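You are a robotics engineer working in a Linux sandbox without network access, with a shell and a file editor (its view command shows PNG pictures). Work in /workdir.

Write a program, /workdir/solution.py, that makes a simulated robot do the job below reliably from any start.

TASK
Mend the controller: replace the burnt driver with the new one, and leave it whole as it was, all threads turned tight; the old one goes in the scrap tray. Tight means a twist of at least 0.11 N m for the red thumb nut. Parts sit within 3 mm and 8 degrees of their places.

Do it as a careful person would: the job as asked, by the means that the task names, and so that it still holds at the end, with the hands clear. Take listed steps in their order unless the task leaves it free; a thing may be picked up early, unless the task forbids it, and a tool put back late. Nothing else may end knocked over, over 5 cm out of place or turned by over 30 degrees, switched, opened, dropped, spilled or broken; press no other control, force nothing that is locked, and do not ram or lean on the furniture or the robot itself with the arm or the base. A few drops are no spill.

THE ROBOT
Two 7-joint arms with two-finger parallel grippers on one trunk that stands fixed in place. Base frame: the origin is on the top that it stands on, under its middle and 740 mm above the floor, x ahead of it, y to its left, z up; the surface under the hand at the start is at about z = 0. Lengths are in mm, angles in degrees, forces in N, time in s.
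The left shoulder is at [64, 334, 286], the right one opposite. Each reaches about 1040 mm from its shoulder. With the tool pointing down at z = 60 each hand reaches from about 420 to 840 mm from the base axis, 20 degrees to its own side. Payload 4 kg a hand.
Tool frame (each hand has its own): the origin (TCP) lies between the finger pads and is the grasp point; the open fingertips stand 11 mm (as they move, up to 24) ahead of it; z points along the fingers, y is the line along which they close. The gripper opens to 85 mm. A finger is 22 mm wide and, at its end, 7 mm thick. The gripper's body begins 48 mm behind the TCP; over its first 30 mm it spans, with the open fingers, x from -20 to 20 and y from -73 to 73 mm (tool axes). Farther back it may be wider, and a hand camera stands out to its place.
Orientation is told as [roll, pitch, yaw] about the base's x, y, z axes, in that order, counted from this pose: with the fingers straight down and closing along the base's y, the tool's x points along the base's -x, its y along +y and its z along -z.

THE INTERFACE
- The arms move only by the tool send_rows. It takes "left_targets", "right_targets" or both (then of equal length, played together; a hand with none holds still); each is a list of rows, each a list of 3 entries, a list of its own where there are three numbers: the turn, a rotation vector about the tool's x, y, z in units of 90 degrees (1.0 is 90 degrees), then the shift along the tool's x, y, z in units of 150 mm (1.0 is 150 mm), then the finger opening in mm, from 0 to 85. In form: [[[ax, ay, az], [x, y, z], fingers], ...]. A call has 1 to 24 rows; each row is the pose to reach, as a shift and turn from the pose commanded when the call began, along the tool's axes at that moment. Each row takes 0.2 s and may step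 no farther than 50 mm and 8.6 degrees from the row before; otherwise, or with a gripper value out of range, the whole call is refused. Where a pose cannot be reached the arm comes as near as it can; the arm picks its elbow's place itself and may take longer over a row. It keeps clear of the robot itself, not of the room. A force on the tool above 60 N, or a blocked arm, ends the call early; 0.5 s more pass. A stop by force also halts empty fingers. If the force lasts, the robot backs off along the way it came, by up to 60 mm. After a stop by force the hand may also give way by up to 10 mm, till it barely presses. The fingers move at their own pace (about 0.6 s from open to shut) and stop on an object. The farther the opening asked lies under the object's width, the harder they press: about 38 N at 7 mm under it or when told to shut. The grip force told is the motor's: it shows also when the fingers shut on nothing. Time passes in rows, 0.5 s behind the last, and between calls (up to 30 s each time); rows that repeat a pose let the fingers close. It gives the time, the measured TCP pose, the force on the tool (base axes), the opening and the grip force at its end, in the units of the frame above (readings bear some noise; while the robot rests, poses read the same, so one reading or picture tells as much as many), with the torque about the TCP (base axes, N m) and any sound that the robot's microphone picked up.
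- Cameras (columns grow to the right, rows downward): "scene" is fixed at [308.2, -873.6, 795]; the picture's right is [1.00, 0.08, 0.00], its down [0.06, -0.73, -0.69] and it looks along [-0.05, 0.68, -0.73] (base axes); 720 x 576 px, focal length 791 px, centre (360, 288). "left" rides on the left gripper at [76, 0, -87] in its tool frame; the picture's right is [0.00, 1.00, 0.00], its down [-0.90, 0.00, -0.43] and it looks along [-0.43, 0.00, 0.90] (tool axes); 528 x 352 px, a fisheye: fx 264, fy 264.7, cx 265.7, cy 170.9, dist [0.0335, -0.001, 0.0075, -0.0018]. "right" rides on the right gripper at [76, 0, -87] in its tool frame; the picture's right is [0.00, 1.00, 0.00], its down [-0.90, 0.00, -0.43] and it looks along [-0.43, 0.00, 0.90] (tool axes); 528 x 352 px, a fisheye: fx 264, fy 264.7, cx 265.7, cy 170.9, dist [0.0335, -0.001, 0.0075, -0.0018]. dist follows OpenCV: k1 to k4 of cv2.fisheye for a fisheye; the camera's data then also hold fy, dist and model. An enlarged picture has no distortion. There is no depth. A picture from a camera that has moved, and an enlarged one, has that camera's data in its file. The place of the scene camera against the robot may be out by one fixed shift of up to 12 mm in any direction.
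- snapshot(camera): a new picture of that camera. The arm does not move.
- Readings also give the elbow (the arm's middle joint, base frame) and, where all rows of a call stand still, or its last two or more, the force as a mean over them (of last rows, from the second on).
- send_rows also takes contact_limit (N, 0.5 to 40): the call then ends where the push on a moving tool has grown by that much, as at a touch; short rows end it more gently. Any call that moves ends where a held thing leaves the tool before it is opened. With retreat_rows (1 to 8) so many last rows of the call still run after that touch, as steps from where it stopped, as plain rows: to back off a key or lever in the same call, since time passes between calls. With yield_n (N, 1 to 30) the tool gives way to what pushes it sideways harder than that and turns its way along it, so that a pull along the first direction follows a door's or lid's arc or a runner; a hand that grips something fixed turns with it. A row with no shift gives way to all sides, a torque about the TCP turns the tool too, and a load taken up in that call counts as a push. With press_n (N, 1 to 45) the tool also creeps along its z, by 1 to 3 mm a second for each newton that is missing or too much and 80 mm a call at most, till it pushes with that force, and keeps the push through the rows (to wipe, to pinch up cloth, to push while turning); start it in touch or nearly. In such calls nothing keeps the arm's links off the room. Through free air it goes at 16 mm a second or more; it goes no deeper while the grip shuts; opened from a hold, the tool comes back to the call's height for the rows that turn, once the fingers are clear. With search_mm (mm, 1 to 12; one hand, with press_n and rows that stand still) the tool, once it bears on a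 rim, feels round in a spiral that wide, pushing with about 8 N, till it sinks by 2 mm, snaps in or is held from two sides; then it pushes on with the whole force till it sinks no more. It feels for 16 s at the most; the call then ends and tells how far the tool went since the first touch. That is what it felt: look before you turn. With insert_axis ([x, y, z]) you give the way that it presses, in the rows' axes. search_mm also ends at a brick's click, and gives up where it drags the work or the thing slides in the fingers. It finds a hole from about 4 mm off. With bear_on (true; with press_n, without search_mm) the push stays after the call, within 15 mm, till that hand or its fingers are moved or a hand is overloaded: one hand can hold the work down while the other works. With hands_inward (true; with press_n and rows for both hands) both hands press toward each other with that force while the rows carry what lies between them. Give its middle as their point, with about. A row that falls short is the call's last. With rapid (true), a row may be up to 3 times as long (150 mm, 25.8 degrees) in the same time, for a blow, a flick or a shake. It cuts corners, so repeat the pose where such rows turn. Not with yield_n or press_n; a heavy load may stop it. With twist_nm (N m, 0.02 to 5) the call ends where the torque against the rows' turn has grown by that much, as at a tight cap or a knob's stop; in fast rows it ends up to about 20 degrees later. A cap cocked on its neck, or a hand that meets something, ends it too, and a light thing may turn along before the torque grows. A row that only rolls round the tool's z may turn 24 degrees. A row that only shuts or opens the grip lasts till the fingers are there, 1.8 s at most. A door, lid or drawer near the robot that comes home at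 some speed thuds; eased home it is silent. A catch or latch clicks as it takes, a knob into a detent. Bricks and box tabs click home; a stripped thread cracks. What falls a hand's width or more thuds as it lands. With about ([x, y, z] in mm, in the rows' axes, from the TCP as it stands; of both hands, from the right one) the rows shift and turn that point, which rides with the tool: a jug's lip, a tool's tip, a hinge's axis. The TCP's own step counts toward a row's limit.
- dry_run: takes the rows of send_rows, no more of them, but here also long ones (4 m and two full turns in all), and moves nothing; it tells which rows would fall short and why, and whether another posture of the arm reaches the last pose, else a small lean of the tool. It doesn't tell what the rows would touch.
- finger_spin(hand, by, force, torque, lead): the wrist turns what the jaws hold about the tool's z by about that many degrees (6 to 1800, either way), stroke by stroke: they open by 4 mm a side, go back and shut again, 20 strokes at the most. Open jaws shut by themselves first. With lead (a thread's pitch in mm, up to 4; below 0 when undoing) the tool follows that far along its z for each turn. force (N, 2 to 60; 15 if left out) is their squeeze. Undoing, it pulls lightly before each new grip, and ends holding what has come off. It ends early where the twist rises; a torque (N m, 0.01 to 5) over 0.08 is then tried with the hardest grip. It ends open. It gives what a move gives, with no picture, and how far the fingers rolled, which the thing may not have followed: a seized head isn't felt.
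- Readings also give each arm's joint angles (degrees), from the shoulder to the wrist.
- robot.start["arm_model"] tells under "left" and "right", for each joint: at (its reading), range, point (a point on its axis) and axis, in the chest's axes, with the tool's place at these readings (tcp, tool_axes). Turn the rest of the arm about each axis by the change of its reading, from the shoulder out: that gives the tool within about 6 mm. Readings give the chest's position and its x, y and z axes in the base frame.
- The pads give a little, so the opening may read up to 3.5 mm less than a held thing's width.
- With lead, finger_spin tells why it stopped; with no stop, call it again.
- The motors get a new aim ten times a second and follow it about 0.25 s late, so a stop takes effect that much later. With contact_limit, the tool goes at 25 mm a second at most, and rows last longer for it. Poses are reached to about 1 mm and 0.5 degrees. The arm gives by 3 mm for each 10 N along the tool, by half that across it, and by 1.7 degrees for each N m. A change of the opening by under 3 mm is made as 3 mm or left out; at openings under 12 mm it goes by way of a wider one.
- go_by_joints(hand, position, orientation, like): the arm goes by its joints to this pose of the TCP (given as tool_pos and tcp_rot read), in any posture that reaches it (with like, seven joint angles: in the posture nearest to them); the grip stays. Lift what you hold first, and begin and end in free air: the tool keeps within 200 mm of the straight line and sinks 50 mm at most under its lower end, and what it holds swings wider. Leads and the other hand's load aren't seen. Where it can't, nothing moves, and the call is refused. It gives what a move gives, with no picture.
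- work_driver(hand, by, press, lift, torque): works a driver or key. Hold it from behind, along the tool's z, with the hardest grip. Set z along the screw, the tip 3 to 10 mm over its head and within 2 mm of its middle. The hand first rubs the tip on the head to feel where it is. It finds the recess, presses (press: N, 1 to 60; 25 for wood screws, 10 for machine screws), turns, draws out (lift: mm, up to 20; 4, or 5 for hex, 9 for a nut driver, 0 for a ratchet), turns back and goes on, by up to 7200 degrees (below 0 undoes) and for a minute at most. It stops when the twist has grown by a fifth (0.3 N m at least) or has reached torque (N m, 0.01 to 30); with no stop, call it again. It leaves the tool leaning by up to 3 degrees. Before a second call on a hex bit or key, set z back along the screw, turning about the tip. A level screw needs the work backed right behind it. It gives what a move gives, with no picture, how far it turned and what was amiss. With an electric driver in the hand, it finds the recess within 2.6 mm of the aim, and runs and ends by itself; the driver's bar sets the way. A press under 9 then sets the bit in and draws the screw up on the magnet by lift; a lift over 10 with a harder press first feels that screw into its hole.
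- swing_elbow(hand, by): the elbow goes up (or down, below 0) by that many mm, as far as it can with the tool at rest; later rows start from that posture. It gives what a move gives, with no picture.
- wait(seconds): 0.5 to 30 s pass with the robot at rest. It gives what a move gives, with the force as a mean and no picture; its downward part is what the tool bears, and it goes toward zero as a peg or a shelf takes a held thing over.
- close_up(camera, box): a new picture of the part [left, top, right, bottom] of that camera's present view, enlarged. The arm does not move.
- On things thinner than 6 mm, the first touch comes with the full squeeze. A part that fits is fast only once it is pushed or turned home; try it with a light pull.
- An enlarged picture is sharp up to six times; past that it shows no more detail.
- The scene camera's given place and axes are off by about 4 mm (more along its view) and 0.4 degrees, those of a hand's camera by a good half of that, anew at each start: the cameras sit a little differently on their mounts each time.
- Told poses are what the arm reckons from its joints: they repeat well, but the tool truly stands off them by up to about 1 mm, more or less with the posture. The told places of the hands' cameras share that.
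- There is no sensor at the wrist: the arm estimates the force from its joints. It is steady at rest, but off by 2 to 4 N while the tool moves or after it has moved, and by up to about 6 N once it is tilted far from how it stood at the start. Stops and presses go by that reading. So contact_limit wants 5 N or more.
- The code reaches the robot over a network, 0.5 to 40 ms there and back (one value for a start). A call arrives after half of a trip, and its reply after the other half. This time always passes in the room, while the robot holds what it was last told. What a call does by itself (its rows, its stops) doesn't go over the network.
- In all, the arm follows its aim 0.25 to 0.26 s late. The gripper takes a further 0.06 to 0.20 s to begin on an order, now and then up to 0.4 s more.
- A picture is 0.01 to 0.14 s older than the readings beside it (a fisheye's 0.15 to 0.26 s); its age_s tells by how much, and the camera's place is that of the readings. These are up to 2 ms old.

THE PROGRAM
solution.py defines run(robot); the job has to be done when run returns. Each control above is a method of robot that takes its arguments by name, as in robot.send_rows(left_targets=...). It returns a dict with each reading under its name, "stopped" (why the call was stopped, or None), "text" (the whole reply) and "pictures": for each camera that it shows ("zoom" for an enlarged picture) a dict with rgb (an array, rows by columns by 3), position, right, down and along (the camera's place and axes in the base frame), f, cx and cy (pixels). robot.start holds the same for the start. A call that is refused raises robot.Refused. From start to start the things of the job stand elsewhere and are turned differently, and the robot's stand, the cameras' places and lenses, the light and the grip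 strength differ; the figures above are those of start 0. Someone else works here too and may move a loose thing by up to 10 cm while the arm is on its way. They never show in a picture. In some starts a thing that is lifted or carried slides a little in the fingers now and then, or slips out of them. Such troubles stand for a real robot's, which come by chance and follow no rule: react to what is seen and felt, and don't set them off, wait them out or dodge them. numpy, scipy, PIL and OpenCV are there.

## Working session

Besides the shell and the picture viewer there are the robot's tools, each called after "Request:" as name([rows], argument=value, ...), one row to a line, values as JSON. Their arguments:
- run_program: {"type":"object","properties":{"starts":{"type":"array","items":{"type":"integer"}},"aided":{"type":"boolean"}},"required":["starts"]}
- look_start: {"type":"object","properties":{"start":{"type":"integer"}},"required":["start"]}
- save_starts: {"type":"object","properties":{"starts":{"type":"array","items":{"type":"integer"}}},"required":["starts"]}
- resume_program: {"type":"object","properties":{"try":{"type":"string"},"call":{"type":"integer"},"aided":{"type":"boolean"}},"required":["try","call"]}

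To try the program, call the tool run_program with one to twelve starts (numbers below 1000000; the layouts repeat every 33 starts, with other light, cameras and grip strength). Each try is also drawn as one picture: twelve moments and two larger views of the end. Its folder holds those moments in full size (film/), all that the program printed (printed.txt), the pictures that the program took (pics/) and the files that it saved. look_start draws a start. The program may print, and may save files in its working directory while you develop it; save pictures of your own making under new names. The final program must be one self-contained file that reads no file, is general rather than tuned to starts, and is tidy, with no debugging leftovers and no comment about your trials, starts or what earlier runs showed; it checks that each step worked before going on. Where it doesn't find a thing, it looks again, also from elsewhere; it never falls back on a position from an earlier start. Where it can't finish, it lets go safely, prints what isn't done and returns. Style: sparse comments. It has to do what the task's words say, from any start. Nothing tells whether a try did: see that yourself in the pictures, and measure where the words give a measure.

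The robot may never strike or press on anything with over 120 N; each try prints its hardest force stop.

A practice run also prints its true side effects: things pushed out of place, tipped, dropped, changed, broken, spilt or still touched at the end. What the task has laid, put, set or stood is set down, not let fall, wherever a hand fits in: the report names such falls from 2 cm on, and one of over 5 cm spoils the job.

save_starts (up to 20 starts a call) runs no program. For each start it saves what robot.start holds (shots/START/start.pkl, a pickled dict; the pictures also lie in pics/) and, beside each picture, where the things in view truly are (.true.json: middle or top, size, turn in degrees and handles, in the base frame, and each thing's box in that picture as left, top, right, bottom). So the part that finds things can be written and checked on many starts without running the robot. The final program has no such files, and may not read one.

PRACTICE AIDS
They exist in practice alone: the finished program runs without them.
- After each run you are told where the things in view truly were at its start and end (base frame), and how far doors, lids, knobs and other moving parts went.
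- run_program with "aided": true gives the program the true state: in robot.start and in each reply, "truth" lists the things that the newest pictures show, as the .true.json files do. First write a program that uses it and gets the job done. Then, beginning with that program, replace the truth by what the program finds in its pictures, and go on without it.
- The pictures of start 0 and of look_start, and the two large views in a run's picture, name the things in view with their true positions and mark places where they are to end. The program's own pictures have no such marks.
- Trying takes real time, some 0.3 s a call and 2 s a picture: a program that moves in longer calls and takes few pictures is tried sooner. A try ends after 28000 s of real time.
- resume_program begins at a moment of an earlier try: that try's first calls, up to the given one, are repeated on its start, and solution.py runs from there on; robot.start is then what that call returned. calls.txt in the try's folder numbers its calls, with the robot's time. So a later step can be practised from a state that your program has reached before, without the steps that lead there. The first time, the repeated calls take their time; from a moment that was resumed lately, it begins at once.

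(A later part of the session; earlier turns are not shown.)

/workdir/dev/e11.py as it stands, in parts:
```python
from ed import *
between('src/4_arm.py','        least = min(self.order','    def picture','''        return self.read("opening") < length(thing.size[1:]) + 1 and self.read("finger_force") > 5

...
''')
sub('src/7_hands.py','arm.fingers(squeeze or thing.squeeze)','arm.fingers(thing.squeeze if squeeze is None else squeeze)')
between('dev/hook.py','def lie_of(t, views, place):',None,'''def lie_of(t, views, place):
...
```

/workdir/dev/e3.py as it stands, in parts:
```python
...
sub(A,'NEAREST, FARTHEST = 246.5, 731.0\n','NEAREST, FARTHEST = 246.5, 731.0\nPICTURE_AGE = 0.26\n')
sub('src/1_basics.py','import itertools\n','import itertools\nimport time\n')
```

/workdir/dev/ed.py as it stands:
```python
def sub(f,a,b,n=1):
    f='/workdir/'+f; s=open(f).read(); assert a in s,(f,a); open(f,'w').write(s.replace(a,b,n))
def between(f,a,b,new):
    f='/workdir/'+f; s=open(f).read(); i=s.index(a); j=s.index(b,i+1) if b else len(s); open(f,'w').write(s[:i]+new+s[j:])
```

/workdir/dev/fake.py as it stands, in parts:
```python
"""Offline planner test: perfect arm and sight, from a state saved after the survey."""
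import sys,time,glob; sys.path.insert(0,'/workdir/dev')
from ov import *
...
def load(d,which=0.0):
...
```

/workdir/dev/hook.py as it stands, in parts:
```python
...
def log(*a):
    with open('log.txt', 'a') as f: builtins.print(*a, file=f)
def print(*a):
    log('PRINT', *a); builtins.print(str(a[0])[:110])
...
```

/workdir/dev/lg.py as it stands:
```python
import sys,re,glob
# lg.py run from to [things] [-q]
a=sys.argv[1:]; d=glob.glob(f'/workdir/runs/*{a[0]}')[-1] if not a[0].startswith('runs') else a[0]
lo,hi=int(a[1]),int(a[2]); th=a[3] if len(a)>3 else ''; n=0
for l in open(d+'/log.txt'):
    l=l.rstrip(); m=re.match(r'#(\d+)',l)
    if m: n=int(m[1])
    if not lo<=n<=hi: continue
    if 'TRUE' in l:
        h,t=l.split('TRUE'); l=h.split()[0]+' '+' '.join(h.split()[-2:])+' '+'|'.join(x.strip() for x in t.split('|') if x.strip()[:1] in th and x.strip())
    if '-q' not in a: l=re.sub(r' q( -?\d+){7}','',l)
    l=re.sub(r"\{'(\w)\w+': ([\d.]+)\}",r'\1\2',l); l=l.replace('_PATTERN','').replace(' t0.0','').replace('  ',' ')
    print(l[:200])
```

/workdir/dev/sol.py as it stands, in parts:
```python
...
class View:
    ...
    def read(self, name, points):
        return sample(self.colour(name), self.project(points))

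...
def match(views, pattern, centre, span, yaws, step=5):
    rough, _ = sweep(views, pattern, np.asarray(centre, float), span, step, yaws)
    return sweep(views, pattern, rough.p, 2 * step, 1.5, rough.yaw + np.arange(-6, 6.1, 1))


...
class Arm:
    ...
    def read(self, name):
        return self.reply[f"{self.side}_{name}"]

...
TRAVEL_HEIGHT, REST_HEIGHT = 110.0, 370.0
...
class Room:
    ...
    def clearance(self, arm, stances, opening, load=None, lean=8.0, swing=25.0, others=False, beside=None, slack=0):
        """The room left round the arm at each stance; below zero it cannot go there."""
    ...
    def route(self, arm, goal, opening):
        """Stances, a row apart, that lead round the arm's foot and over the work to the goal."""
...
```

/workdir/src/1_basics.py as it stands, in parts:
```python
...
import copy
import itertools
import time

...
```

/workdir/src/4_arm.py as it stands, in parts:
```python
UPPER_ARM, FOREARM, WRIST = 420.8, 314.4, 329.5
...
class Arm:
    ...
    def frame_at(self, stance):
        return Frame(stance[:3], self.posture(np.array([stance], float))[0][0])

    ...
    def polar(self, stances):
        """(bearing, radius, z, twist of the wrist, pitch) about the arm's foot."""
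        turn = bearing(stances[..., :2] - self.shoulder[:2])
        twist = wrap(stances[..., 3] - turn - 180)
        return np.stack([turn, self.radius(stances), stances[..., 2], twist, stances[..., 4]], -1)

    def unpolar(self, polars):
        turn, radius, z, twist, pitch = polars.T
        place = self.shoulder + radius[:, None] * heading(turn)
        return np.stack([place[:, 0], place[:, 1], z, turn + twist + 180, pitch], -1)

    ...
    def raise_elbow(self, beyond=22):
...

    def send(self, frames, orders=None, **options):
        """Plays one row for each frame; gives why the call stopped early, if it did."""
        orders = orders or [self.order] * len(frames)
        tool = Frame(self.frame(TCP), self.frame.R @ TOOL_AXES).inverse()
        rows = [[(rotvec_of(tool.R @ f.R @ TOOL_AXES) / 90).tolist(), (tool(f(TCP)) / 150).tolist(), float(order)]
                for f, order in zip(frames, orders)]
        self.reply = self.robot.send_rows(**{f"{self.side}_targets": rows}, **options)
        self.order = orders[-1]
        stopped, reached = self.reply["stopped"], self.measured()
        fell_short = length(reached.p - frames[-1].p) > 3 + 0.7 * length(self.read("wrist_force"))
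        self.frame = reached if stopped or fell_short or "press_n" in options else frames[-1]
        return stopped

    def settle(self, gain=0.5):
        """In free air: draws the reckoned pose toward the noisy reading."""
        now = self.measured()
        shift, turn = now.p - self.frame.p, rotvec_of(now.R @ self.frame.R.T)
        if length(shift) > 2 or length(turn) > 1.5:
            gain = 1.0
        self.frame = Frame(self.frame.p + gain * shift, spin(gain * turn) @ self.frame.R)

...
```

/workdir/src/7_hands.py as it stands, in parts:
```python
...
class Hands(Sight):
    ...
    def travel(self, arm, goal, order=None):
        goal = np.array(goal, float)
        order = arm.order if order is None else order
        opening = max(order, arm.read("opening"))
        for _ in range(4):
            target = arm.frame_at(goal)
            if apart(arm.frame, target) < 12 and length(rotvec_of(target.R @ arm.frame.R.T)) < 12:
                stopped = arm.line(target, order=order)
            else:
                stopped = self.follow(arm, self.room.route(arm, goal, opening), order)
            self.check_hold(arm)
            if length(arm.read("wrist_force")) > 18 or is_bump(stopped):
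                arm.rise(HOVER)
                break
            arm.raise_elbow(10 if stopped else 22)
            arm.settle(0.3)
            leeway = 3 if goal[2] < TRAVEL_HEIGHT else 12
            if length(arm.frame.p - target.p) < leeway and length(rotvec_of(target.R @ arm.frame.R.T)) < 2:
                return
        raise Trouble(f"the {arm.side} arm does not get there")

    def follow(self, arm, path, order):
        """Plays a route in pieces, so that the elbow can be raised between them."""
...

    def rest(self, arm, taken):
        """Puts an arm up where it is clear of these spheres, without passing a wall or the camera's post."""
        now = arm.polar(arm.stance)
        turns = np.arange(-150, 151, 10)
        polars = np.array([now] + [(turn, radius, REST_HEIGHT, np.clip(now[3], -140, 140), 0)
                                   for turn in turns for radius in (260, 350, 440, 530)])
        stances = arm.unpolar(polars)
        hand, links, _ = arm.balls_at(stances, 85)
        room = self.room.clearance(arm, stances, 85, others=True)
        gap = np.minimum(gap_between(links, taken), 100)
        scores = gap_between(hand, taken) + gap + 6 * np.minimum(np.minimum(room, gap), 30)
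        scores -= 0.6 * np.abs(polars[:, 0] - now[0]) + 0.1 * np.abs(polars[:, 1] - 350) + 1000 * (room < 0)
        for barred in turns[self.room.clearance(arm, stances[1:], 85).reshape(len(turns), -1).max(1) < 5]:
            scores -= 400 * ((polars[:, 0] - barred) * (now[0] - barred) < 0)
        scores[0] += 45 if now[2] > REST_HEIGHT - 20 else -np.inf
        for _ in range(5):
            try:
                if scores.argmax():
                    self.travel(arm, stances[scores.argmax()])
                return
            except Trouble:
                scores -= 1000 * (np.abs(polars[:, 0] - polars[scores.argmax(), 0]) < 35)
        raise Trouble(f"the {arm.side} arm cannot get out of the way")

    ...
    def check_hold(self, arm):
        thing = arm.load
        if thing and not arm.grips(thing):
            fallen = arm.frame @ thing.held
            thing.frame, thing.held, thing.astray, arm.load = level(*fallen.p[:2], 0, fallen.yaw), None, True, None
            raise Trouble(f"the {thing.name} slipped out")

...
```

```bash
cd /workdir; grep -n "=====" runs/037_start101/log.txt; python3 dev/lg.py 037_start101 116 200 T -q | cut -c1-220
```

```text
1:===== find the parts
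19:===== take off the first thumb nut
82:===== take off the second thumb nut
143:===== take off the hood
167:===== find the burnt driver
173:===== put the burnt driver in the scrap tray
#116 close_up left T 156 125 14 y115 t0
  match OPEN 289.5 409.8 0.0 y64.1 0.40
  MEASURE controller True 296.3 414.0 0.0 y-114.4 share 0.85
#117 close_up left T 156 125 14 y115 t0
===== put the burnt driver in the scrap tray
  grip burnt driver left 0.0 2.5 19.0 0.0 0.0 True
#118 t313.6 travel/follow l5 p 299.5 413.0 97.0 r 0.1 -0.3 -114.3 F -1.2 -1.3 2.0 Tz 0.08 o27.8 g0.0 q 121 -21 136 139 30 29 -75
#119 close_up left T 156 125 14 y115 t0
  match OPEN 296.3 414.0 0.0 y-118.4 0.65
  MEASURE controller True 296.4 414.3 0.0 y-114.3 share 0.93
#120 t314.6 go_down_to/descend l1 p 298.3 413.0 73.9 r 0.1 -0.2 -114.2 F -0.9 1.1 1.8 Tz 0.04 o27.8 g0.2 q 127 -24 144 141 38 23 -82
#121 t315.7 go_down_to/descend l3 c9 p 298.2 413.1 61.7 r 0.1 -0.1 -114.2 F 0.1 -1.6 1.7 Tz -0.02 o27.8 g0.0 q 131 -26 148 142 42 20 -85
#122 t316.8 grasp/fingers l1 p 298.3 412.8 62.0 r 0.1 0.2 -114.3 F -1.2 -1.6 0.5 Tz -0.01 o14.4 g23.1 q 132 -26 149 142 42 20 -86
#123 t318.9 lift/rise l8 c30 p 298.3 413.7 85.9 r 0.0 0.2 -114.2 F 0.3 -1.4 -0.5 Tz -0.07 o14.4 g23.6 q 124 -22 140 140 35 26 -80 heard: pop
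#124 t321.1 travel/follow l8 p 298.5 257.2 129.5 r -0.1 0.1 -155.5 F 0.0 -1.0 0.6 Tz 0.0 o14.4 g22.7 q 142 -18 118 138 27 37 -69
#125 t323.7 travel/follow l8 p 185.1 117.2 129.2 r -0.1 -0.2 156.4 F -1.0 -1.3 1.6 Tz -0.05 o14.4 g23.3 q 176 -35 94 138 47 50 -91
#126 t324.5 travel/raise_elbow l0 b250 p 185.5 117.6 129.3 r -0.1 -0.2 156.5 F -0.2 0.8 1.6 Tz -0.1 o14.4 g22.9 q 176 -33 95 138 46 49 -90
#127 t325.3 travel/raise_elbow l0 b250 p 185.3 117.5 129.3 r -0.1 -0.2 156.5 F -0.1 1.0 1.7 Tz -0.09 o14.4 g23.3 q 176 -33 95 138 46 49 -90
#128 t326.2 travel/follow l3 p 183.8 114.8 131.0 r 0.3 0.3 156.0 F -0.5 0.5 1.2 Tz -0.01 o14.4 g23.1 q 175 -32 95 138 46 48 -89
#129 t327.1 travel/raise_elbow l0 b250 p 183.9 114.9 131.0 r 0.3 0.3 155.9 F -0.3 0.3 1.4 Tz 0.01 o14.1 g23.1 q 175 -32 95 138 46 48 -89
#130 t327.9 travel/raise_elbow l0 b250 p 183.8 114.9 130.9 r 0.4 0.3 155.9 F -0.4 0.4 1.3 Tz 0.01 o14.1 g22.5 q 175 -32 95 138 46 48 -89
#131 t328.6 travel/follow l4 p 183.5 114.8 130.9 r 0.3 0.2 155.5 F 0.3 0.3 0.3 Tz 0.11 o14.1 g22.8 q 175 -34 94 138 47 50 -90
#132 t329.4 travel/raise_elbow l0 b250 p 183.6 114.6 131.0 r 0.3 0.3 155.4 F -0.4 1.3 1.7 Tz 0.11 o14.1 g22.6 q 175 -33 95 138 46 49 -89
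#133 t330.2 travel/raise_elbow l0 b250 p 183.6 114.7 130.9 r 0.3 0.3 155.4 F -0.4 1.2 1.8 Tz 0.08 o14.1 g22.6 q 175 -33 95 138 46 49 -89
#134 t331.0 travel/follow l2 p 183.3 113.7 132.1 r 0.3 0.3 155.5 F -0.4 -0.2 1.7 Tz 0.08 o14.1 g23.5 q 175 -33 95 138 46 49 -89
#135 t331.8 travel/raise_elbow l0 b250 p 183.2 113.8 132.0 r 0.4 0.3 155.4 F -0.3 -0.2 1.8 Tz 0.06 o14.1 g22.9 q 175 -33 95 138 46 49 -89
#136 t332.6 travel/raise_elbow l0 b250 p 183.2 113.8 132.0 r 0.4 0.3 155.4 F -0.2 -0.2 1.8 Tz 0.07 o14.1 g23.3 q 175 -33 95 138 46 49 -89
PRINT put the burnt driver in the scrap tray: the left arm does not get there
#137 snapshot scene T 156 125 14 y115 t0
#138 t336.3 travel/follow l11 p 313.6 249.0 54.6 r 0.1 0.2 -160.2 F -1.1 -3.3 1.1 Tz 0.02 o14.1 g22.7 q 153 -39 122 140 66 35 -105
#139 t338.3 travel/raise_elbow l0 b250 p 313.5 247.8 54.2 r 0.2 0.2 -160.3 F -1.9 -1.6 1.3 Tz 0.06 o14.1 g23.1 q 172 -28 154 140 40 19 -74
#140 t339.0 rest_on/lower l1 p 313.0 248.9 50.8 r 0.3 0.2 -160.4 F -1.5 -0.8 2.8 Tz 0.09 o14.1 g23.1 q 173 -28 155 140 41 18 -75
#141 t341.4 rest_on/lower l15 c6.0 p 313.7 249.2 39.4 r 0.2 0.2 -160.3 F -0.9 -0.8 3.7 Tz 0.04 o14.1 g23.1 q 168 -32 148 141 58 20 -93 STOP stopped in row 10 (left hand): the force on the tool changed
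  lower short 0.4
#142 t342.3 let_go/fingers l1 p 313.7 249.2 39.4 r 0.2 0.2 -160.3 F -1.0 -0.5 3.2 Tz 0.01 o28.1 g0.1 q 168 -32 148 141 58 20 -92
#143 t343.2 let_go/rise l2 p 313.3 249.1 75.8 r 0.2 0.2 -160.3 F -0.2 -0.9 0.5 Tz -0.09 o28.1 g0.0 q 156 -29 131 139 48 29 -85
  grip burnt driver left 0.0 2.5 19.0 0.0 0.0 True
#144 t344.0 move/travel l1 p 312.5 249.4 75.0 r -0.2 -0.2 -159.8 F -0.1 -3.1 1.2 Tz 0.04 o28.1 g0.0 q 156 -29 131 139 48 30 -85
#145 t345.5 travel/raise_elbow l0 b250 p 312.7 249.2 74.9 r -0.1 -0.2 -159.8 F -1.0 -0.2 1.7 Tz 0.06 o28.1 g0.1 q 169 -24 149 138 31 24 -66
#146 close_up left T 156 125 14 y115 t0
  spot burnt driver 315.3 251.5 0.0 y-160.0
  MEASURE burnt driver True 312.7 251.5 0.0 y-160.1 share 0.93
#147 t346.8 go_down_to/descend l1 p 313.1 249.6 50.4 r 0.0 -0.3 -159.8 F -0.2 -1.7 3.5 Tz 0.03 o28.1 g0.1 q 174 -28 156 140 37 18 -72
#148 t347.9 go_down_to/descend l3 c9 p 313.6 249.4 38.7 r -0.1 -0.2 -159.8 F -0.8 -1.1 2.9 Tz 0.14 o28.1 g0.1 q 175 -31 157 140 45 16 -79
#149 t349.2 grasp/fingers l1 p 313.6 249.1 39.6 r -0.1 -0.1 -159.8 F -0.8 0.6 3.5 Tz 0.16 o14.1 g22.1 q 175 -30 157 140 45 16 -79
#150 t352.6 travel/follow l10 p 185.1 114.3 130.6 r 0.0 -0.1 -150.7 F -0.7 -0.2 1.7 Tz 0.04 o14.1 g22.8 q 176 -35 94 138 48 51 -145
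#151 t353.5 travel/raise_elbow l0 b250 p 185.2 114.4 130.8 r 0.1 -0.1 -150.7 F -0.1 -1.0 2.3 Tz 0.05 o14.1 g22.3 q 176 -34 95 138 46 50 -143
#152 t354.3 travel/raise_elbow l0 b250 p 185.1 114.3 130.7 r 0.0 -0.2 -150.7 F -0.3 -1.0 2.2 Tz 0.04 o14.1 g22.4 q 176 -34 95 138 46 50 -143
#153 t355.0 travel/follow l2 p 184.8 113.2 130.6 r 0.0 -0.1 -150.7 F -0.4 -0.3 2.6 Tz 0.04 o14.1 g22.5 q 176 -34 95 137 46 50 -144
#154 t355.8 travel/raise_elbow l0 b250 p 184.8 113.2 130.7 r 0.0 -0.1 -150.7 F -0.3 -0.3 2.6 Tz 0.06 o14.1 g22.4 q 176 -34 95 137 46 50 -144
#155 t356.6 travel/raise_elbow l0 b250 p 184.8 113.2 130.7 r 0.0 -0.1 -150.7 F -0.5 -0.4 2.5 Tz 0.05 o14.1 g22.6 q 176 -34 95 137 46 50 -144
#156 t357.3 travel/follow l2 p 184.2 114.0 131.9 r 0.4 -0.5 -150.7 F 0.9 0.7 1.3 Tz 0.06 o14.1 g23.2 q 175 -34 94 138 46 50 -143
#157 t358.2 travel/raise_elbow l0 b250 p 184.2 113.3 131.7 r 0.3 -0.5 -150.7 F -0.5 -0.2 1.1 Tz 0.05 o14.1 g22.5 q 175 -33 95 138 46 49 -142
#158 t359.0 travel/raise_elbow l0 b250 p 184.3 113.4 131.7 r 0.3 -0.5 -150.7 F -0.6 -0.1 1.1 Tz 0.02 o14.1 g22.5 q 175 -33 95 138 46 49 -142
#159 t359.7 travel/follow l4 p 184.3 113.4 131.7 r 0.3 -0.5 -150.7 F -0.7 0.3 1.3 Tz 0.06 o14.1 g22.2 q 175 -34 94 138 47 50 -144
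#160 t360.5 travel/raise_elbow l0 b250 p 184.1 113.1 131.6 r 0.4 -0.5 -150.7 F -1.0 -0.1 2.7 Tz 0.08 o14.1 g22.7 q 175 -33 95 138 46 49 -142
#161 t361.3 travel/raise_elbow l0 b250 p 184.1 113.2 131.5 r 0.4 -0.5 -150.7 F -0.8 -0.2 2.8 Tz 0.09 o14.1 g22.5 q 175 -33 95 138 46 49 -142
PRINT put the burnt driver in the scrap tray: the left arm does not get there
#162 snapshot scene T 156 125 14 y115 t0
#163 t365.1 travel/follow l11 p 313.5 251.7 55.3 r 0.2 0.2 -99.7 F -2.1 -2.5 0.5 Tz 0.12 o14.1 g22.6 q 153 -38 123 140 66 35 -164
#164 t366.6 travel/raise_elbow l0 b250 p 313.9 252.0 55.1 r 0.2 0.1 -99.8 F -0.6 0.0 -0.8 Tz 0.05 o14.1 g23.0 q 166 -29 146 140 48 22 -143
#165 t367.3 rest_on/lower l1 p 314.3 252.1 51.6 r 0.2 0.1 -99.8 F -1.4 -0.7 1.8 Tz 0.2 o14.1 g22.2 q 167 -30 147 140 49 21 -144
#166 t369.9 rest_on/lower l15 c6.0 p 313.9 251.5 39.2 r 0.2 0.1 -99.8 F -2.7 -1.8 4.1 Tz 0.23 o14.1 g22.0 q 170 -32 150 141 56 19 -150 STOP stopped in row 11 (left hand): the force on the tool changed
  lower short 0.2
#167 t371.2 let_go/fingers l1 p 313.9 251.5 39.1 r 0.2 0.1 -99.8 F -2.5 -1.9 3.5 Tz 0.21 o28.1 g0.2 q 170 -32 150 141 56 19 -150
#168 t372.1 let_go/rise l2 p 314.0 251.7 75.1 r 0.2 0.1 -99.9 F -1.1 -0.5 0.5 Tz 0.05 o28.1 g0.0 q 159 -27 136 139 44 27 -140
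  grip burnt driver left 0.0 2.5 19.0 0.0 0.0 True
#169 t372.9 move/travel l1 p 314.8 251.5 75.4 r -0.4 0.2 -100.3 F -0.7 -0.1 0.5 Tz 0.07 o28.1 g0.1 q 159 -28 136 138 44 29 -140
#170 close_up left T 156 125 14 y115 t0
  spot burnt driver 312.3 253.9 0.0 y-100.0
  MEASURE burnt driver True 311.1 252.5 0.0 y-99.2 share 0.98
#171 t373.9 go_down_to/descend l1 p 313.7 252.8 50.4 r -0.5 -0.3 -99.4 F -2.4 -0.9 3.2 Tz -0.02 o28.1 g0.0 q 164 -31 144 140 51 23 -146
#172 t375.1 go_down_to/descend l3 c9 p 313.8 252.2 39.1 r -0.4 -0.3 -99.4 F -0.6 -0.5 2.2 Tz 0.04 o28.1 g0.1 q 168 -32 148 140 55 20 -149
#173 t376.1 grasp/fingers l1 p 313.8 252.2 39.1 r -0.4 -0.3 -99.4 F 0.1 0.2 1.7 Tz 0.06 o14.1 g22.7 q 168 -32 148 140 55 20 -149
#174 t378.9 travel/follow l10 p 199.4 124.5 131.8 r -0.6 -0.4 -91.7 F 0.0 -0.9 1.2 Tz 0.07 o14.1 g22.3 q 175 -20 112 138 29 39 -175
#175 t379.6 travel/follow l4 p 197.7 124.0 133.0 r -0.1 -0.6 -91.7 F 1.0 -2.4 1.4 Tz -0.07 o14.1 g22.5 q 175 -19 111 138 29 38 -175
#176 t380.3 travel/follow l4 p 195.4 123.8 133.2 r -0.1 -0.6 -91.7 F 0.9 -1.3 0.0 Tz 0.05 o14.1 g22.6 q 176 -19 111 138 29 38 -175
#177 t381.0 travel/follow l4 p 193.1 122.7 134.5 r -0.2 -0.6 -91.2 F 1.1 -1.2 1.0 Tz 0.01 o14.1 g23.3 q 176 -18 110 138 28 38 -175
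PRINT put the burnt driver in the scrap tray: the left arm does not get there
#178 snapshot scene T 156 125 14 y115 t0
#179 t384.7 travel/follow l11 p 315.0 253.3 54.2 r 0.0 0.2 -60.0 F -1.1 1.2 1.2 Tz -0.02 o14.1 g22.6 q 170 -28 151 140 42 20 -176
#180 t385.4 rest_on/lower l1 p 313.1 252.6 50.8 r -0.1 0.2 -60.1 F -0.9 -1.0 1.7 Tz -0.04 o14.1 g23.2 q 171 -29 152 140 43 19 -177
#181 t388.2 rest_on/lower l15 c6.0 p 314.1 252.7 39.4 r -0.5 -0.1 -60.1 F 0.0 -0.7 1.8 Tz 0.11 o14.1 g22.6 q 174 -30 158 140 43 16 -176 STOP stopped in row 11 (left hand): the force on the tool change
  lower short 0.4
#182 t389.1 let_go/fingers l1 p 314.0 252.7 39.3 r -0.5 -0.1 -60.1 F 0.3 -0.6 0.9 Tz 0.09 o28.1 g0.0 q 174 -30 158 140 43 16 -176
#183 t390.0 let_go/rise l2 p 313.5 252.5 74.9 r -0.2 -0.1 -60.2 F -1.5 -1.5 1.0 Tz 0.1 o28.1 g0.0 q 165 -25 146 139 35 24 -169
  grip burnt driver left 0.0 2.5 19.0 0.0 0.0 True
#184 t390.8 move/travel l1 p 313.8 253.3 74.8 r 0.1 0.2 -60.2 F 0.4 -0.5 -0.5 Tz 0.02 o28.1 g0.0 q 166 -25 146 139 35 24 -170
#185 close_up left T 156 125 14 y115 t0
  spot burnt driver 312.1 252.1 0.0 y-60.0
  MEASURE burnt driver True 312.0 250.5 0.0 y-59.5 share 0.99
#186 t391.8 go_down_to/descend l1 p 314.2 251.2 50.4 r 0.1 0.0 -59.3 F -1.0 -1.9 3.0 Tz 0.17 o28.1 g0.0 q 172 -28 154 140 41 18 -176
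#187 t393.1 go_down_to/descend l3 c9 p 314.2 252.8 40.4 r -0.3 -0.2 -59.3 F -2.0 0.1 2.6 Tz 0.0 o28.1 g0.1 q 175 -30 158 140 42 16 -176
#188 t394.3 grasp/fingers l1 p 314.2 252.8 40.6 r -0.3 -0.2 -59.3 F 0.3 -2.0 1.5 Tz 0.16 o14.1 g22.8 q 175 -30 158 140 42 16 -176
#189 t397.1 travel/follow l11 p 284.9 200.8 130.6 r 0.1 0.0 -115.7 F 0.8 -0.1 0.5 Tz -0.05 o14.1 g22.6 q 154 -20 116 136 30 39 -125
#190 t399.8 travel/follow l11 p 230.0 143.8 129.7 r -0.2 0.2 167.2 F -0.7 -1.1 1.8 Tz -0.06 o14.1 g22.1 q 164 -32 97 137 45 48 -87
#191 t401.6 follow/raise_elbow l0 b250 p 230.3 143.5 129.7 r 0.0 0.2 167.4 F -1.0 -0.5 0.0 Tz 0.06 o14.1 g22.5 q 175 -16 122 137 24 36 -59
#192 t403.9 travel/follow l11 p 184.3 115.2 130.2 r 0.3 0.5 111.7 F -0.1 0.5 2.2 Tz 0.18 o14.1 g22.4 q 175 -33 95 138 46 49 -45
#193 t404.7 travel/raise_elbow l0 b250 p 184.5 115.3 130.2 r 0.3 0.5 111.8 F -0.3 0.5 2.3 Tz 0.17 o14.1 g22.9 q 175 -33 95 138 46 49 -45
#194 t405.5 travel/raise_elbow l0 b250 p 184.5 115.3 130.2 r 0.3 0.5 111.8 F -0.4 0.6 2.4 Tz 0.15 o14.1 g22.9 q 175 -33 95 138 46 49 -45
#195 t406.2 travel/follow l4 p 183.9 113.8 130.7 r 0.0 0.7 110.6 F -1.6 -0.7 0.7 Tz 0.05 o14.1 g22.5 q 175 -32 95 138 46 48 -44
#196 t407.0 travel/raise_elbow l0 b250 p 183.8 113.7 130.7 r 0.0 0.7 110.6 F -1.7 -0.6 0.7 Tz 0.04 o14.1 g22.7 q 175 -32 95 138 46 48 -44
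#197 t407.8 travel/raise_elbow l0 b250 p 183.8 113.7 130.7 r 0.0 0.7 110.6 F -1.6 -0.6 0.7 Tz 0.04 o14.1 g23.0 q 175 -32 95 138 46 48 -44
#198 t408.5 travel/follow l4 p 182.5 112.8 132.0 r 0.0 0.7 109.0 F -0.7 -1.2 1.0 Tz 0.07 o14.1 g22.3 q 175 -32 95 138 46 48 -43
#199 t409.3 travel/raise_elbow l0 b250 p 182.6 112.9 131.9 r 0.0 0.7 109.1 F -0.7 -1.2 1.0 Tz 0.05 o14.1 g23.2 q 175 -32 95 138 46 48 -43
#200 t410.1 travel/raise_elbow l0 b250 p 182.6 112.9 131.9 r 0.0 0.7 109.1 F -0.6 -1.2 1.0 Tz 0.07 o14.1 g22.9 q 175 -32 95 138 46 48 -43
```

```bash
cd /workdir; cat > dev/q3.py <<'E'
import re,glob,sys,numpy as np
for d in sorted(glob.glob('runs/0[23]*_start*')):
    if int(d[5:8])<int(sys.argv[1]): continue
    try: L=open(d+'/log.txt').read().split('\n')
    except: continue
    out={}
    for l in L:
        m=re.match(r'#(\d+) t\S+ \S+ ([lr])\d+ .* q((?: -?\d+){7})',l)
        if m: out.setdefault(m[2],[]).append([int(m[1])]+[int(x) for x in m[3].split()])
    s=''
    for h,a in out.items():
        a=np.array(a); f=np.abs(a[:,3])>85
        if f.any(): s+=f' {h}: n{f.sum()}/{len(a)} #{a[f,0].min()}-{a[f,0].max()} q1max {np.abs(a[:,1]).max()} q3max {np.abs(a[:,3]).max()} last {a[-1,1:4]}'
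    if s: print(d[5:],s)
E
python3 dev/q3.py 28; grep -E ' l[0-9]+ ' runs/037_start101/log.txt | awk '{for(i=1;i<=NF;i++){if($i=="p")p=$(i+1)" "$(i+2)" "$(i+3); if($i=="r")r=$(i+3); if($i=="q")q=$(i+1)" "$(i+2)" "$(i+3)" "$(i+4)" "$(i+5)" "$(i+6)" "$(i+7)}; print $1,$3,p,r,"|",q}' | awk 'NR<=16 || (NR>44 && NR<66) || NR%6==0' | head -60
```

```text
028_start29  r: n26/477 #404-806 q1max 173 q3max 163 last [ 76   5 -15]
028_start5  l: n63/114 #71-204 q1max 175 q3max 166 last [-7 29  9]
029_start36  r: n4/22 #2-13 q1max 114 q3max 95 last [-89  32  25]
029_start37  r: n1/276 #344-344 q1max 106 q3max 90 last [ 59   7 -35]
029_start40  r: n1/17 #2-2 q1max 76 q3max 86 last [-14  32  15]
031_start15  r: n3/156 #283-287 q1max 153 q3max 94 last [ -4  32 -21]
032_start49  r: n2/133 #440-441 q1max 142 q3max 154 last [ -32  -33 -154]
032_start50  r: n32/36 #11-177 q1max 173 q3max 174 last [ 74 -34 149]
032_start51  r: n6/107 #173-211 q1max 136 q3max 165 last [136  32  -8]
034_start67  r: n1/18 #2-2 q1max 80 q3max 96 last [-41   4  21]
034_start75  r: n4/23 #12-121 q1max 148 q3max 155 last [-148   31    5]
037_start101  l: n210/217 #11-290 q1max 176 q3max 175 last [174 -11 104]
#1 attempt/survey 395.1 429.8 390.6 0.5 | 21 5 43 87 -4 89 -159
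#6 calibrate/fingers 394.8 430.5 389.8 0.5 | 22 5 43 87 -3 89 -159
#8 travel/follow 259.1 402.7 343.4 -27.5 | 28 -19 32 112 10 84 -150
#10 travel/follow 182.3 592.0 369.6 17.8 | 14 -14 64 100 12 87 -149
#11 travel/follow -1.3 674.7 390.1 52.9 | 11 -16 94 88 16 91 -150
#12 travel/raise_elbow -0.8 674.6 390.4 52.7 | 12 -12 100 88 12 90 -145
#57 travel/follow 214.3 607.2 251.3 -58.4 | 50 -30 84 114 32 72 -99
#58 follow/raise_elbow 214.1 607.3 251.3 -58.3 | 81 -5 143 113 4 62 -61
#59 travel/follow 317.5 458.8 118.3 -155.7 | 110 -22 130 132 29 37 -26
#61 go_down_to/descend 319.2 464.6 97.9 -155.6 | 113 -25 135 133 33 33 -28
#62 go_down_to/descend 319.1 463.9 82.4 -155.6 | 117 -27 139 134 37 30 -32
#63 unscrew/stroke 319.9 464.6 83.2 -88.0 | 117 -27 139 134 36 30 -99
#64 unscrew/stroke 319.7 464.7 83.9 -87.9 | 116 -27 139 134 36 30 -99
#65 unscrew/stroke 319.7 465.1 83.6 -87.9 | 118 -27 140 134 36 30 -98
#66 unscrew/stroke 319.7 464.8 83.8 -87.9 | 115 -28 137 134 38 31 -101
#67 unscrew/centred 319.0 464.6 84.1 -88.5 | 115 -28 137 134 38 31 -100
#70 unscrew/stroke 320.0 466.1 84.0 -87.8 | 116 -27 138 134 37 30 -100
#77 unscrew/stroke 320.0 465.6 85.5 -87.7 | 115 -27 137 134 38 31 -101
#84 unscrew/stroke 320.2 465.7 86.4 -87.8 | 115 -27 136 134 38 32 -100
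#91 unscrew/stroke 320.4 465.5 87.9 -87.6 | 116 -27 138 133 36 32 -99
#98 let_go/fingers 438.0 431.8 27.2 -100.1 | 150 -38 164 118 22 27 -83
#102 move/travel 297.4 414.3 94.2 -114.6 | 124 -20 141 140 28 27 -71
#104 go_down_to/descend 296.9 414.2 85.1 -113.8 | 127 -22 144 140 30 25 -74
#105 go_down_to/descend 296.9 414.0 58.1 -113.8 | 135 -26 154 142 38 18 -82
#106 grasp/fingers 296.9 413.9 58.3 -113.8 | 135 -26 154 142 38 18 -82
#108 lift/rise 296.7 414.3 82.0 -113.8 | 127 -22 145 141 32 24 -76
#110 travel/follow 401.6 557.4 57.2 -59.7 | 127 -37 157 113 27 35 -109
#111 rest_on/lower 402.6 557.3 53.5 -59.7 | 127 -38 156 113 26 34 -109
#112 rest_on/lower 402.9 558.0 43.0 -59.7 | 127 -39 157 113 27 33 -109
#113 let_go/fingers 403.0 558.0 43.0 -59.7 | 127 -39 157 113 27 33 -109
#114 let_go/rise 402.4 557.6 79.4 -59.7 | 125 -35 153 112 25 39 -107
#115 travel/follow 296.6 367.9 129.5 -89.9 | 126 -12 134 139 16 34 -95
#118 travel/follow 299.5 413.0 97.0 -114.3 | 121 -21 136 139 30 29 -75
#120 go_down_to/descend 298.3 413.0 73.9 -114.2 | 127 -24 144 141 38 23 -82
#121 go_down_to/descend 298.2 413.1 61.7 -114.2 | 131 -26 148 142 42 20 -85
#122 grasp/fingers 298.3 412.8 62.0 -114.3 | 132 -26 149 142 42 20 -86
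#123 lift/rise 298.3 413.7 85.9 -114.2 | 124 -22 140 140 35 26 -80
#124 travel/follow 298.5 257.2 129.5 -155.5 | 142 -18 118 138 27 37 -69
#125 travel/follow 185.1 117.2 129.2 156.4 | 176 -35 94 138 47 50 -91
#126 travel/raise_elbow 185.5 117.6 129.3 156.5 | 176 -33 95 138 46 49 -90
#127 travel/raise_elbow 185.3 117.5 129.3 156.5 | 176 -33 95 138 46 49 -90
#128 travel/follow 183.8 114.8 131.0 156.0 | 175 -32 95 138 46 48 -89
#129 travel/raise_elbow 183.9 114.9 131.0 155.9 | 175 -32 95 138 46 48 -89
#135 travel/raise_elbow 183.2 113.8 132.0 155.4 | 175 -33 95 138 46 49 -89
#142 let_go/fingers 313.7 249.2 39.4 -160.3 | 168 -32 148 141 58 20 -92
#149 grasp/fingers 313.6 249.1 39.6 -159.8 | 175 -30 157 140 45 16 -79
#155 travel/raise_elbow 184.8 113.2 130.7 -150.7 | 176 -34 95 137 46 50 -144
#161 travel/raise_elbow 184.1 113.2 131.5 -150.7 | 175 -33 95 138 46 49 -142
#168 let_go/rise 314.0 251.7 75.1 -99.9 | 159 -27 136 139 44 27 -140
#175 travel/follow 197.7 124.0 133.0 -91.7 | 175 -19 111 138 29 38 -175
#182 let_go/fingers 314.0 252.7 39.3 -60.1 | 174 -30 158 140 43 16 -176
#189 travel/follow 284.9 200.8 130.6 -115.7 | 154 -20 116 136 30 39 -125
#195 travel/follow 183.9 113.8 130.7 110.6 | 175 -32 95 138 46 48 -44
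#201 travel/follow 182.1 112.1 131.7 107.5 | 175 -32 95 138 46 47 -41
#208 rest_on/lower 312.7 249.4 40.8 -179.9 | 162 -35 138 141 64 26 -80
#215 go_down_to/descend 313.0 249.3 38.6 -179.4 | 175 -31 157 140 46 16 -61
#221 travel/raise_elbow 182.0 116.7 130.1 43.9 | 175 -33 94 138 46 49 22
#227 travel/raise_elbow 180.6 116.0 130.7 42.1 | 175 -33 95 138 46 49 24
#234 rest_on/lower 309.8 252.2 51.3 79.7 | 172 -28 154 141 43 18 44
#241 go_down_to/descend 309.9 251.0 50.6 80.3 | 172 -29 152 140 44 19 41
```

```bash
cd /workdir; python3 - <<'E'
import pickle,numpy as np
s=pickle.load(open('shots/2/start.pkl','rb'))
np.set_printoptions(suppress=True,precision=3,linewidth=150)
for k,v in s['arm_model']['left'].items(): print(k,np.array(v).tolist())
E
```

```text
at [-2.95, 25.18, 35.49, 88.9, -15.17, 70.81, -139.25]
range [[-175.0, 175.0], [-126.0, 126.0], [-175.0, 175.0], [2.0, 145.0], [-175.0, 175.0], [-117.0, 117.0], [-175.0, 175.0]]
point [[60.0, 330.0, -128.3], [59.7, 335.4, 0.0], [148.8, 346.3, 190.4], [241.8, 345.9, 379.2], [394.2, 469.7, 309.1], [470.0, 535.1, 274.2], [470.1, 534.9, 106.8]]
axis [[0.0, 0.0, -1.0], [-0.0515, 0.9987, 0.0], [0.4249, 0.0219, 0.905], [-0.5666, 0.7861, 0.247], [0.7141, 0.618, -0.329], [-0.6545, 0.7561, -0.0002], [-0.0001, -0.0003, -1.0]]
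slides [False, False, False, False, False, False, False]
tcp [470.1, 534.8, -35.3]
tool_axes [[-1.0, -0.0022, 0.0001], [-0.0022, 1.0, -0.0003], [-0.0001, -0.0003, -1.0]]
```

```bash
cd /workdir; cat > dev/q3b.py <<'E'
import re,glob,sys,numpy as np
for d in sorted(glob.glob('runs/0[23]*_start*')):
    if int(d[5:8])<int(sys.argv[1]): continue
    try: L=open(d+'/log.txt').read().split('\n')
    except: continue
    out={}
    for l in L:
        m=re.match(r'#(\d+) t\S+ (\S+) ([lr])\d+ .* p (\S+ \S+ \S+) r .* q((?: -?\d+){7})',l)
        if m: out.setdefault(m[3],[]).append((int(m[1]),m[2].split('/')[-1][:6],[round(float(x)) for x in m[4].split()],[int(x) for x in m[5].split()]))
    for h,a in out.items():
        f=[abs(x[3][2])>85 for x in a]
        ks=[i for i in range(1,len(a)) if f[i] and not f[i-1]][:2]
        for i in ks:
            print(d[5:],h,' | '.join(f'#{x[0]} {x[1]} r{np.hypot(x[2][0]-60,abs(x[2][1]-330*(1 if h=="l" else -1))):.0f} z{x[2][2]} {x[3][:3]}' for x in a[max(i-2,0):i+3]))
E
python3 dev/q3b.py 28; grep -l "go_by_joints" dev/*.py runs/*/solution.py | head
```

```text
028_start29 r #402 follow r233 z300 [26, 0, 34] | #403 follow r234 z329 [-4, -9, 74] | #404 follow r530 z389 [76, -38, 126] | #405 raise_ r530 z390 [83, -34, 146] | #435 follow r221 z368 [65, 18, 151]
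028_start29 r #547 follow r220 z367 [-71, -13, -5] | #548 follow r220 z249 [-38, -12, -48] | #549 follow r220 z130 [-17, -17, -109] | #551 follow r283 z130 [-1, -25, -115] | #552 raise_ r284 z130 [-25, -16, -146]
028_start5 l #69 follow r230 z284 [38, -17, -53] | #70 raise_ r230 z284 [45, -14, -49] | #71 follow r279 z130 [5, -25, -113] | #72 raise_ r279 z130 [-18, -16, -145] | #74 finger r279 z130 [-18, -16, -145]
028_start5 l #163 raise_ r231 z305 [17, -10, -17] | #164 follow r230 z285 [49, -14, -48] | #165 follow r292 z130 [8, -28, -111] | #166 raise_ r292 z130 [-28, -15, -160] | #169 follow r244 z130 [-38, -12, -144]
029_start36 r #8 finger r338 z390 [58, 14, 95] | #10 follow r310 z262 [91, 5, 73] | #12 follow r310 z262 [32, 12, 87] | #13 follow r310 z262 [-32, 14, 91] | #14 follow r530 z391 [-95, 39, 65]
029_start37 r #342 finger r442 z82 [51, 52, -61] | #343 rise r442 z119 [50, 48, -64] | #344 follow r350 z390 [30, 25, -90] | #345 raise_ r350 z390 [59, 7, -35]
031_start15 r #281 finger r220 z68 [-151, 106, -79] | #282 roll_o r220 z69 [-153, 108, -83] | #283 rise r220 z139 [-152, 104, -92] | #284 roll_o r219 z153 [-117, 46, -94] | #287 follow r218 z150 [-128, 32, -89]
032_start49 r #438 _dropp r327 z63 [14, 28, -8] | #439 _dropp r231 z301 [39, -11, -38] | #440 _dropp r530 z389 [-19, -41, -115] | #441 raise_ r530 z390 [-32, -33, -154]
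032_start50 r #8 _dropp r220 z324 [24, -14, 26] | #10 _dropp r291 z360 [0, -12, 64] | #11 _dropp r349 z390 [-19, -17, 92] | #12 raise_ r349 z390 [3, -6, 131] | #132 _dropp r293 z302 [-2, 0, 112]
032_start51 r #169 _dropp r253 z130 [25, 12, -19] | #172 _dropp r231 z312 [53, -15, -45] | #173 _dropp r531 z390 [-20, -40, -117] | #174 raise_ r531 z390 [-36, -32, -165] | #208 _dropp r230 z330 [-13, 12, -148]
034_start75 r #9 follow r244 z287 [5, -7, 0] | #11 follow r243 z360 [42, -13, -43] | #12 follow r530 z391 [-19, -40, -114] | #13 raise_ r530 z391 [-32, -33, -155] | #116 follow r439 z391 [-11, -20, -146]
037_start101 l #8 follow r212 z343 [28, -19, 32] | #10 follow r289 z370 [14, -14, 64] | #11 follow r350 z390 [11, -16, 94] | #12 raise_ r350 z390 [12, -12, 100] | #57 follow r317 z251 [50, -30, 84]
037_start101 l #12 raise_ r350 z390 [12, -12, 100] | #57 follow r317 z251 [50, -30, 84] | #58 raise_ r317 z251 [81, -5, 143] | #59 follow r288 z118 [110, -22, 130] | #61 descen r292 z98 [113, -25, 135]
dev/kin.py
runs/007_start25/solution.py
runs/007_start27/solution.py
runs/007_start4/solution.py
runs/008_start25/solution.py
runs/009_start25/solution.py
runs/010_start27/solution.py
runs/011_start13/solution.py
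runs/011_start15/solution.py
runs/011_start22/solution.py
```

```bash
cd /workdir; sed -n 1,30p src/1_basics.py; cat dev/build.py; cat dev/fake.py | head -70; cat > /tmp/e.py <<'E'
import sys; sys.path.insert(0,'/workdir/dev')
from ed import *
sub('src/4_arm.py','''    def send(self, frames''','''    def is_wound(self):
        """Near the upright, the first and third joints drift against each other, until the first meets its limit."""
        first, _, third = np.abs(self.read("joint angles")[:3])
        return third > 90 and (not self.load or first > 150)

    def unwind(self):
        """With the upper arm upright, those two joints can be turned back while the hand stays put."""
        self.raise_elbow(5)
        joints = np.array(self.read("joint angles"))
        if abs(joints[1]) < 15:
            like = np.r_[-self.polar(self.stance)[0], 0, 0, joints[3], 0, joints[5:]]
            self.reply = self.robot.go_by_joints(hand=self.side, position=self.read("tool_pos"),
                                                 orientation=self.read("tcp_rot"), like=like.tolist())
            self.settle(1)

    def send(self, frames''')
sub('src/7_hands.py','''        for _ in range(4):
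            target = arm.frame_at(goal)
''','''        for count in range(5):
            target = arm.frame_at(goal)
''')
sub('src/7_hands.py','''            leeway = 3 if goal[2] < TRAVEL_HEIGHT else 12
''','''            if arm.is_wound() and count < 2:
                self.unwind(arm)
            leeway = 3 if goal[2] < TRAVEL_HEIGHT else 12
''')
sub('src/7_hands.py','''    def rest(self, arm, taken):''','''    def unwind(self, arm):
        turn, _, _, twist, _ = arm.polar(arm.stance)
        asides = np.arange(-40, 41, 10)
        polars = [(turn + aside, FOREARM, REST_HEIGHT, np.clip(twist, -140, 140), 0) for aside in asides]
        stances = arm.unpolar(np.array(polars))
        scores = np.minimum(self.room.clearance(arm, stances, 85, arm.load, others=True), 40) - np.abs(asides) / 2
        with contextlib.suppress(Trouble, self.robot.Refused):
            if not self.follow(arm, self.room.route(arm, stances[scores.argmax()], 85), arm.order):
                arm.unwind()
        self.check_hold(arm)

    def rest(self, arm, taken):''')
sub('src/1_basics.py','import itertools\n','import contextlib\nimport itertools\n')
E
python3 /tmp/e.py
```

```text
"""Mend the controller: open it, swap the burnt driver for the new one, close it again.

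Lengths are in mm, angles in degrees. A hand's frame has its origin between the
fingertips and its z pointing back up the fingers; a part's has it under its middle.
"""
import copy
import itertools
import time

import cv2
import numpy as np
from scipy.spatial.transform import Rotation

UP = np.array([0.0, 0.0, 1.0])
TOOL_AXES = np.diag([-1.0, 1.0, -1.0])
TCP = np.array([0.0, 0.0, 20.0])

# The controller, with its front toward -y.
STUD_X = 56.0
SOCKETS_X = (-32.0, 0.0, 32.0)
HOOD_SEAT, DRIVER_SEAT, NUT_SEAT = 16.0, 23.0, 56.0
THREAD_PITCH, THREAD_LENGTH, PIN_LENGTH = 0.8, 4.7, 5.8
TIGHT = 0.11


class Trouble(Exception):
    """A step did not work out."""


def spin(rotvec):
import glob,sys
src='\n\n'.join(open(f).read().rstrip('\n')+'\n' for f in sorted(glob.glob('/workdir/src/*.py')))
open('/workdir/dev/sol.py','w').write(src)
if len(sys.argv)>1:
    if sys.argv[1]!='final':
        for f in sys.argv[1:]: src+='\n\n'+open(f'/workdir/dev/{f}.py').read()
    open('/workdir/solution.py','w').write(src)
"""Offline planner test: perfect arm and sight, from a state saved after the survey."""
import sys,time,glob; sys.path.insert(0,'/workdir/dev')
from ov import *
import sol
class FR:
    class Refused(Exception): pass
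    clock=0
def reply(a):
    f=a.frame; m,top,_=a.elbow_circle(f(WRIST*UP)); r=dict(a.reply); s=a.side
    r.update({s+'_tool_pos':f(TCP),s+'_tcp_rot':Rotation.from_matrix(f.R).as_euler('xyz',degrees=True),s+'_elbow':m+top,s+'_opening':a.order,'stopped':None,'text':'snap pop',s+'_wrist_force':[0,0,0],s+'_wrist_torque':[0,0,0]}); a.reply=r
def send(a,frames,orders=None,**o):
    assert len(frames)<=24
    a.frame=frames[-1]; a.order=(orders or [a.order])[-1]; FR.clock+=.2*len(frames)+.5; reply(a)
    return 'twist' if 'twist_nm' in o and a.frame.p[2]<62.7 else None
Arm.send=send; Arm.grips=lambda a,t: True; Arm.raise_elbow=lambda *a: None
class Fake(Job):
    def scene_view(s): pass
    def hand_view(s,a): pass
    def calibrate(s,a): pass
    def measure(s,*a,**k): return True
    def measure_held(s,*a,**k): return True
    def locate(s,*a): pass
    def spot(s,*a): pass
    def measure_both(s,*a): pass
    def find_stud(s,arm,seat): return seat.p
    def holds_fast(s,*a): return True
    def nip_up(s,*a): return True
    def touch_socket(s,arm,aim): pass
    def find_burnt(s): s.look_at_controller(s.arms,[[(45,0)]]); s.socket_x=s.which
    def lower(s,arm,frame,*a,**k): arm.line(arm.frame_at(s.holding_at(arm,frame))); return 0
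    def let_go(s,arm,frame):
        s.moves.append(f'{arm.load.name[:1]}{arm.side[0].upper()}({arm.frame.p[0]:.0f},{arm.frame.p[1]:.0f})'); Job.let_go(s,arm,frame)
def load(d,which=0.0):
    fs=sorted(glob.glob(f'/workdir/runs/{d}/state_*.pkl'),key=lambda f:int(f.split('_')[-1][:-4]))
    o=state(fs[1]); FR.start=pickle.load(open(f'/workdir/shots/{int(d.split("start")[1])%33}/start.pkl','rb')); j=Fake(FR); j.which=which; j.moves=[]
    for a,b in zip(j.arms,o.arms):
        for k in ('frame','reply','order','mount'): setattr(a,k,getattr(b,k))
    for a,b in zip(j.things,o.things): a.frame=b.frame
    for k in ('table','bare','seen','leaflet','walls','rim'): setattr(j.room,k,getattr(o.room,k))
    j.hood_yaw=j.controller.frame.yaw; j.hood.frame=j.hood_seat()
    return j
def sim(j,verbose=False):
    FR.clock=0; t=time.process_time()
    for name,step in j.steps()[1:]:
        try: step()
        except Trouble as e:
            if verbose: raise
            return f'FAIL {name}: {e} '+' '.join(j.moves)
    return f'ok {FR.clock:.0f}s cpu {time.process_time()-t:.0f} '+' '.join(j.moves)
if __name__=='__main__':
    for d in sys.argv[1:]: print(d,sim(load(d)),flush=True)
```

```bash
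cd /workdir; echo "RESUME=('037_start101',117,5,6)
_iw = Arm.is_wound
Arm.is_wound = lambda a: bool(a.load) and _iw(a)" > dev/res.py; python3 dev/build.py hook res; ls runs/037_start101/state*
```

```text
runs/037_start101/state_0.pkl
runs/037_start101/state_114.pkl
runs/037_start101/state_117.pkl
runs/037_start101/state_55.pkl
runs/037_start101/state_9.pkl
runs/037_start101/state_99.pkl
```

Request:
resume_program(try="037_start101", call=117, aided=true)

```text
start 101: the program ran to its end; ended at 344 s after 22 calls; force stops 0; side effects: none; picture: runs/038_start101/film.png
truly, at the start (base frame, mm): plotter controller middle [297.0, 413.0, 33.0], turned -115.0 degrees; fan hood middle [297.0, 413.0, 36.0], turned -115.0 degrees; driver middle [250.0, 174.0, 11.0], turned -141.0 degrees; red thumb nut middle [321.0, 463.0, 63.0], turned -115.0 degrees; red thumb nut middle [273.0, 362.0, 63.0], turned -115.0 degrees; scrap tray top [156.0, 125.0, 4.0], turned 115.0 degrees; leaflet middle [388.0, 79.0, 133.0], turned -130.0 degrees; scrap tray middle [156.0, 125.0, 14.0], turned 115.0 degrees
truly, at the end (base frame, mm): plotter controller middle [297.0, 412.0, 33.0], turned -115.0 degrees; fan hood middle [403.0, 556.0, 20.0], turned -61.0 degrees; driver middle [310.0, 441.0, 34.0], turned -115.0 degrees; driver middle [283.0, 383.0, 34.0], turned -115.0 degrees; driver middle [250.0, 174.0, 11.0], turned -141.0 degrees; red thumb nut middle [438.0, 429.0, 7.0], turned 3.0 degrees; red thumb nut middle [383.0, 324.0, 7.0], turned -2.0 degrees; burnt driver middle [159.0, 107.0, 15.0], turned 150.0 degrees; scrap tray top [156.0, 125.0, 4.0], turned 115.0 degrees; scrap tray middle [156.0, 125.0, 14.0], turned 115.0 degrees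; spares holder middle [21.0, 170.0, 6.0], turned -135.0 degrees; leaflet middle [388.0, 79.0, 133.0], turned -130.0 degrees
The controller is mended.
```

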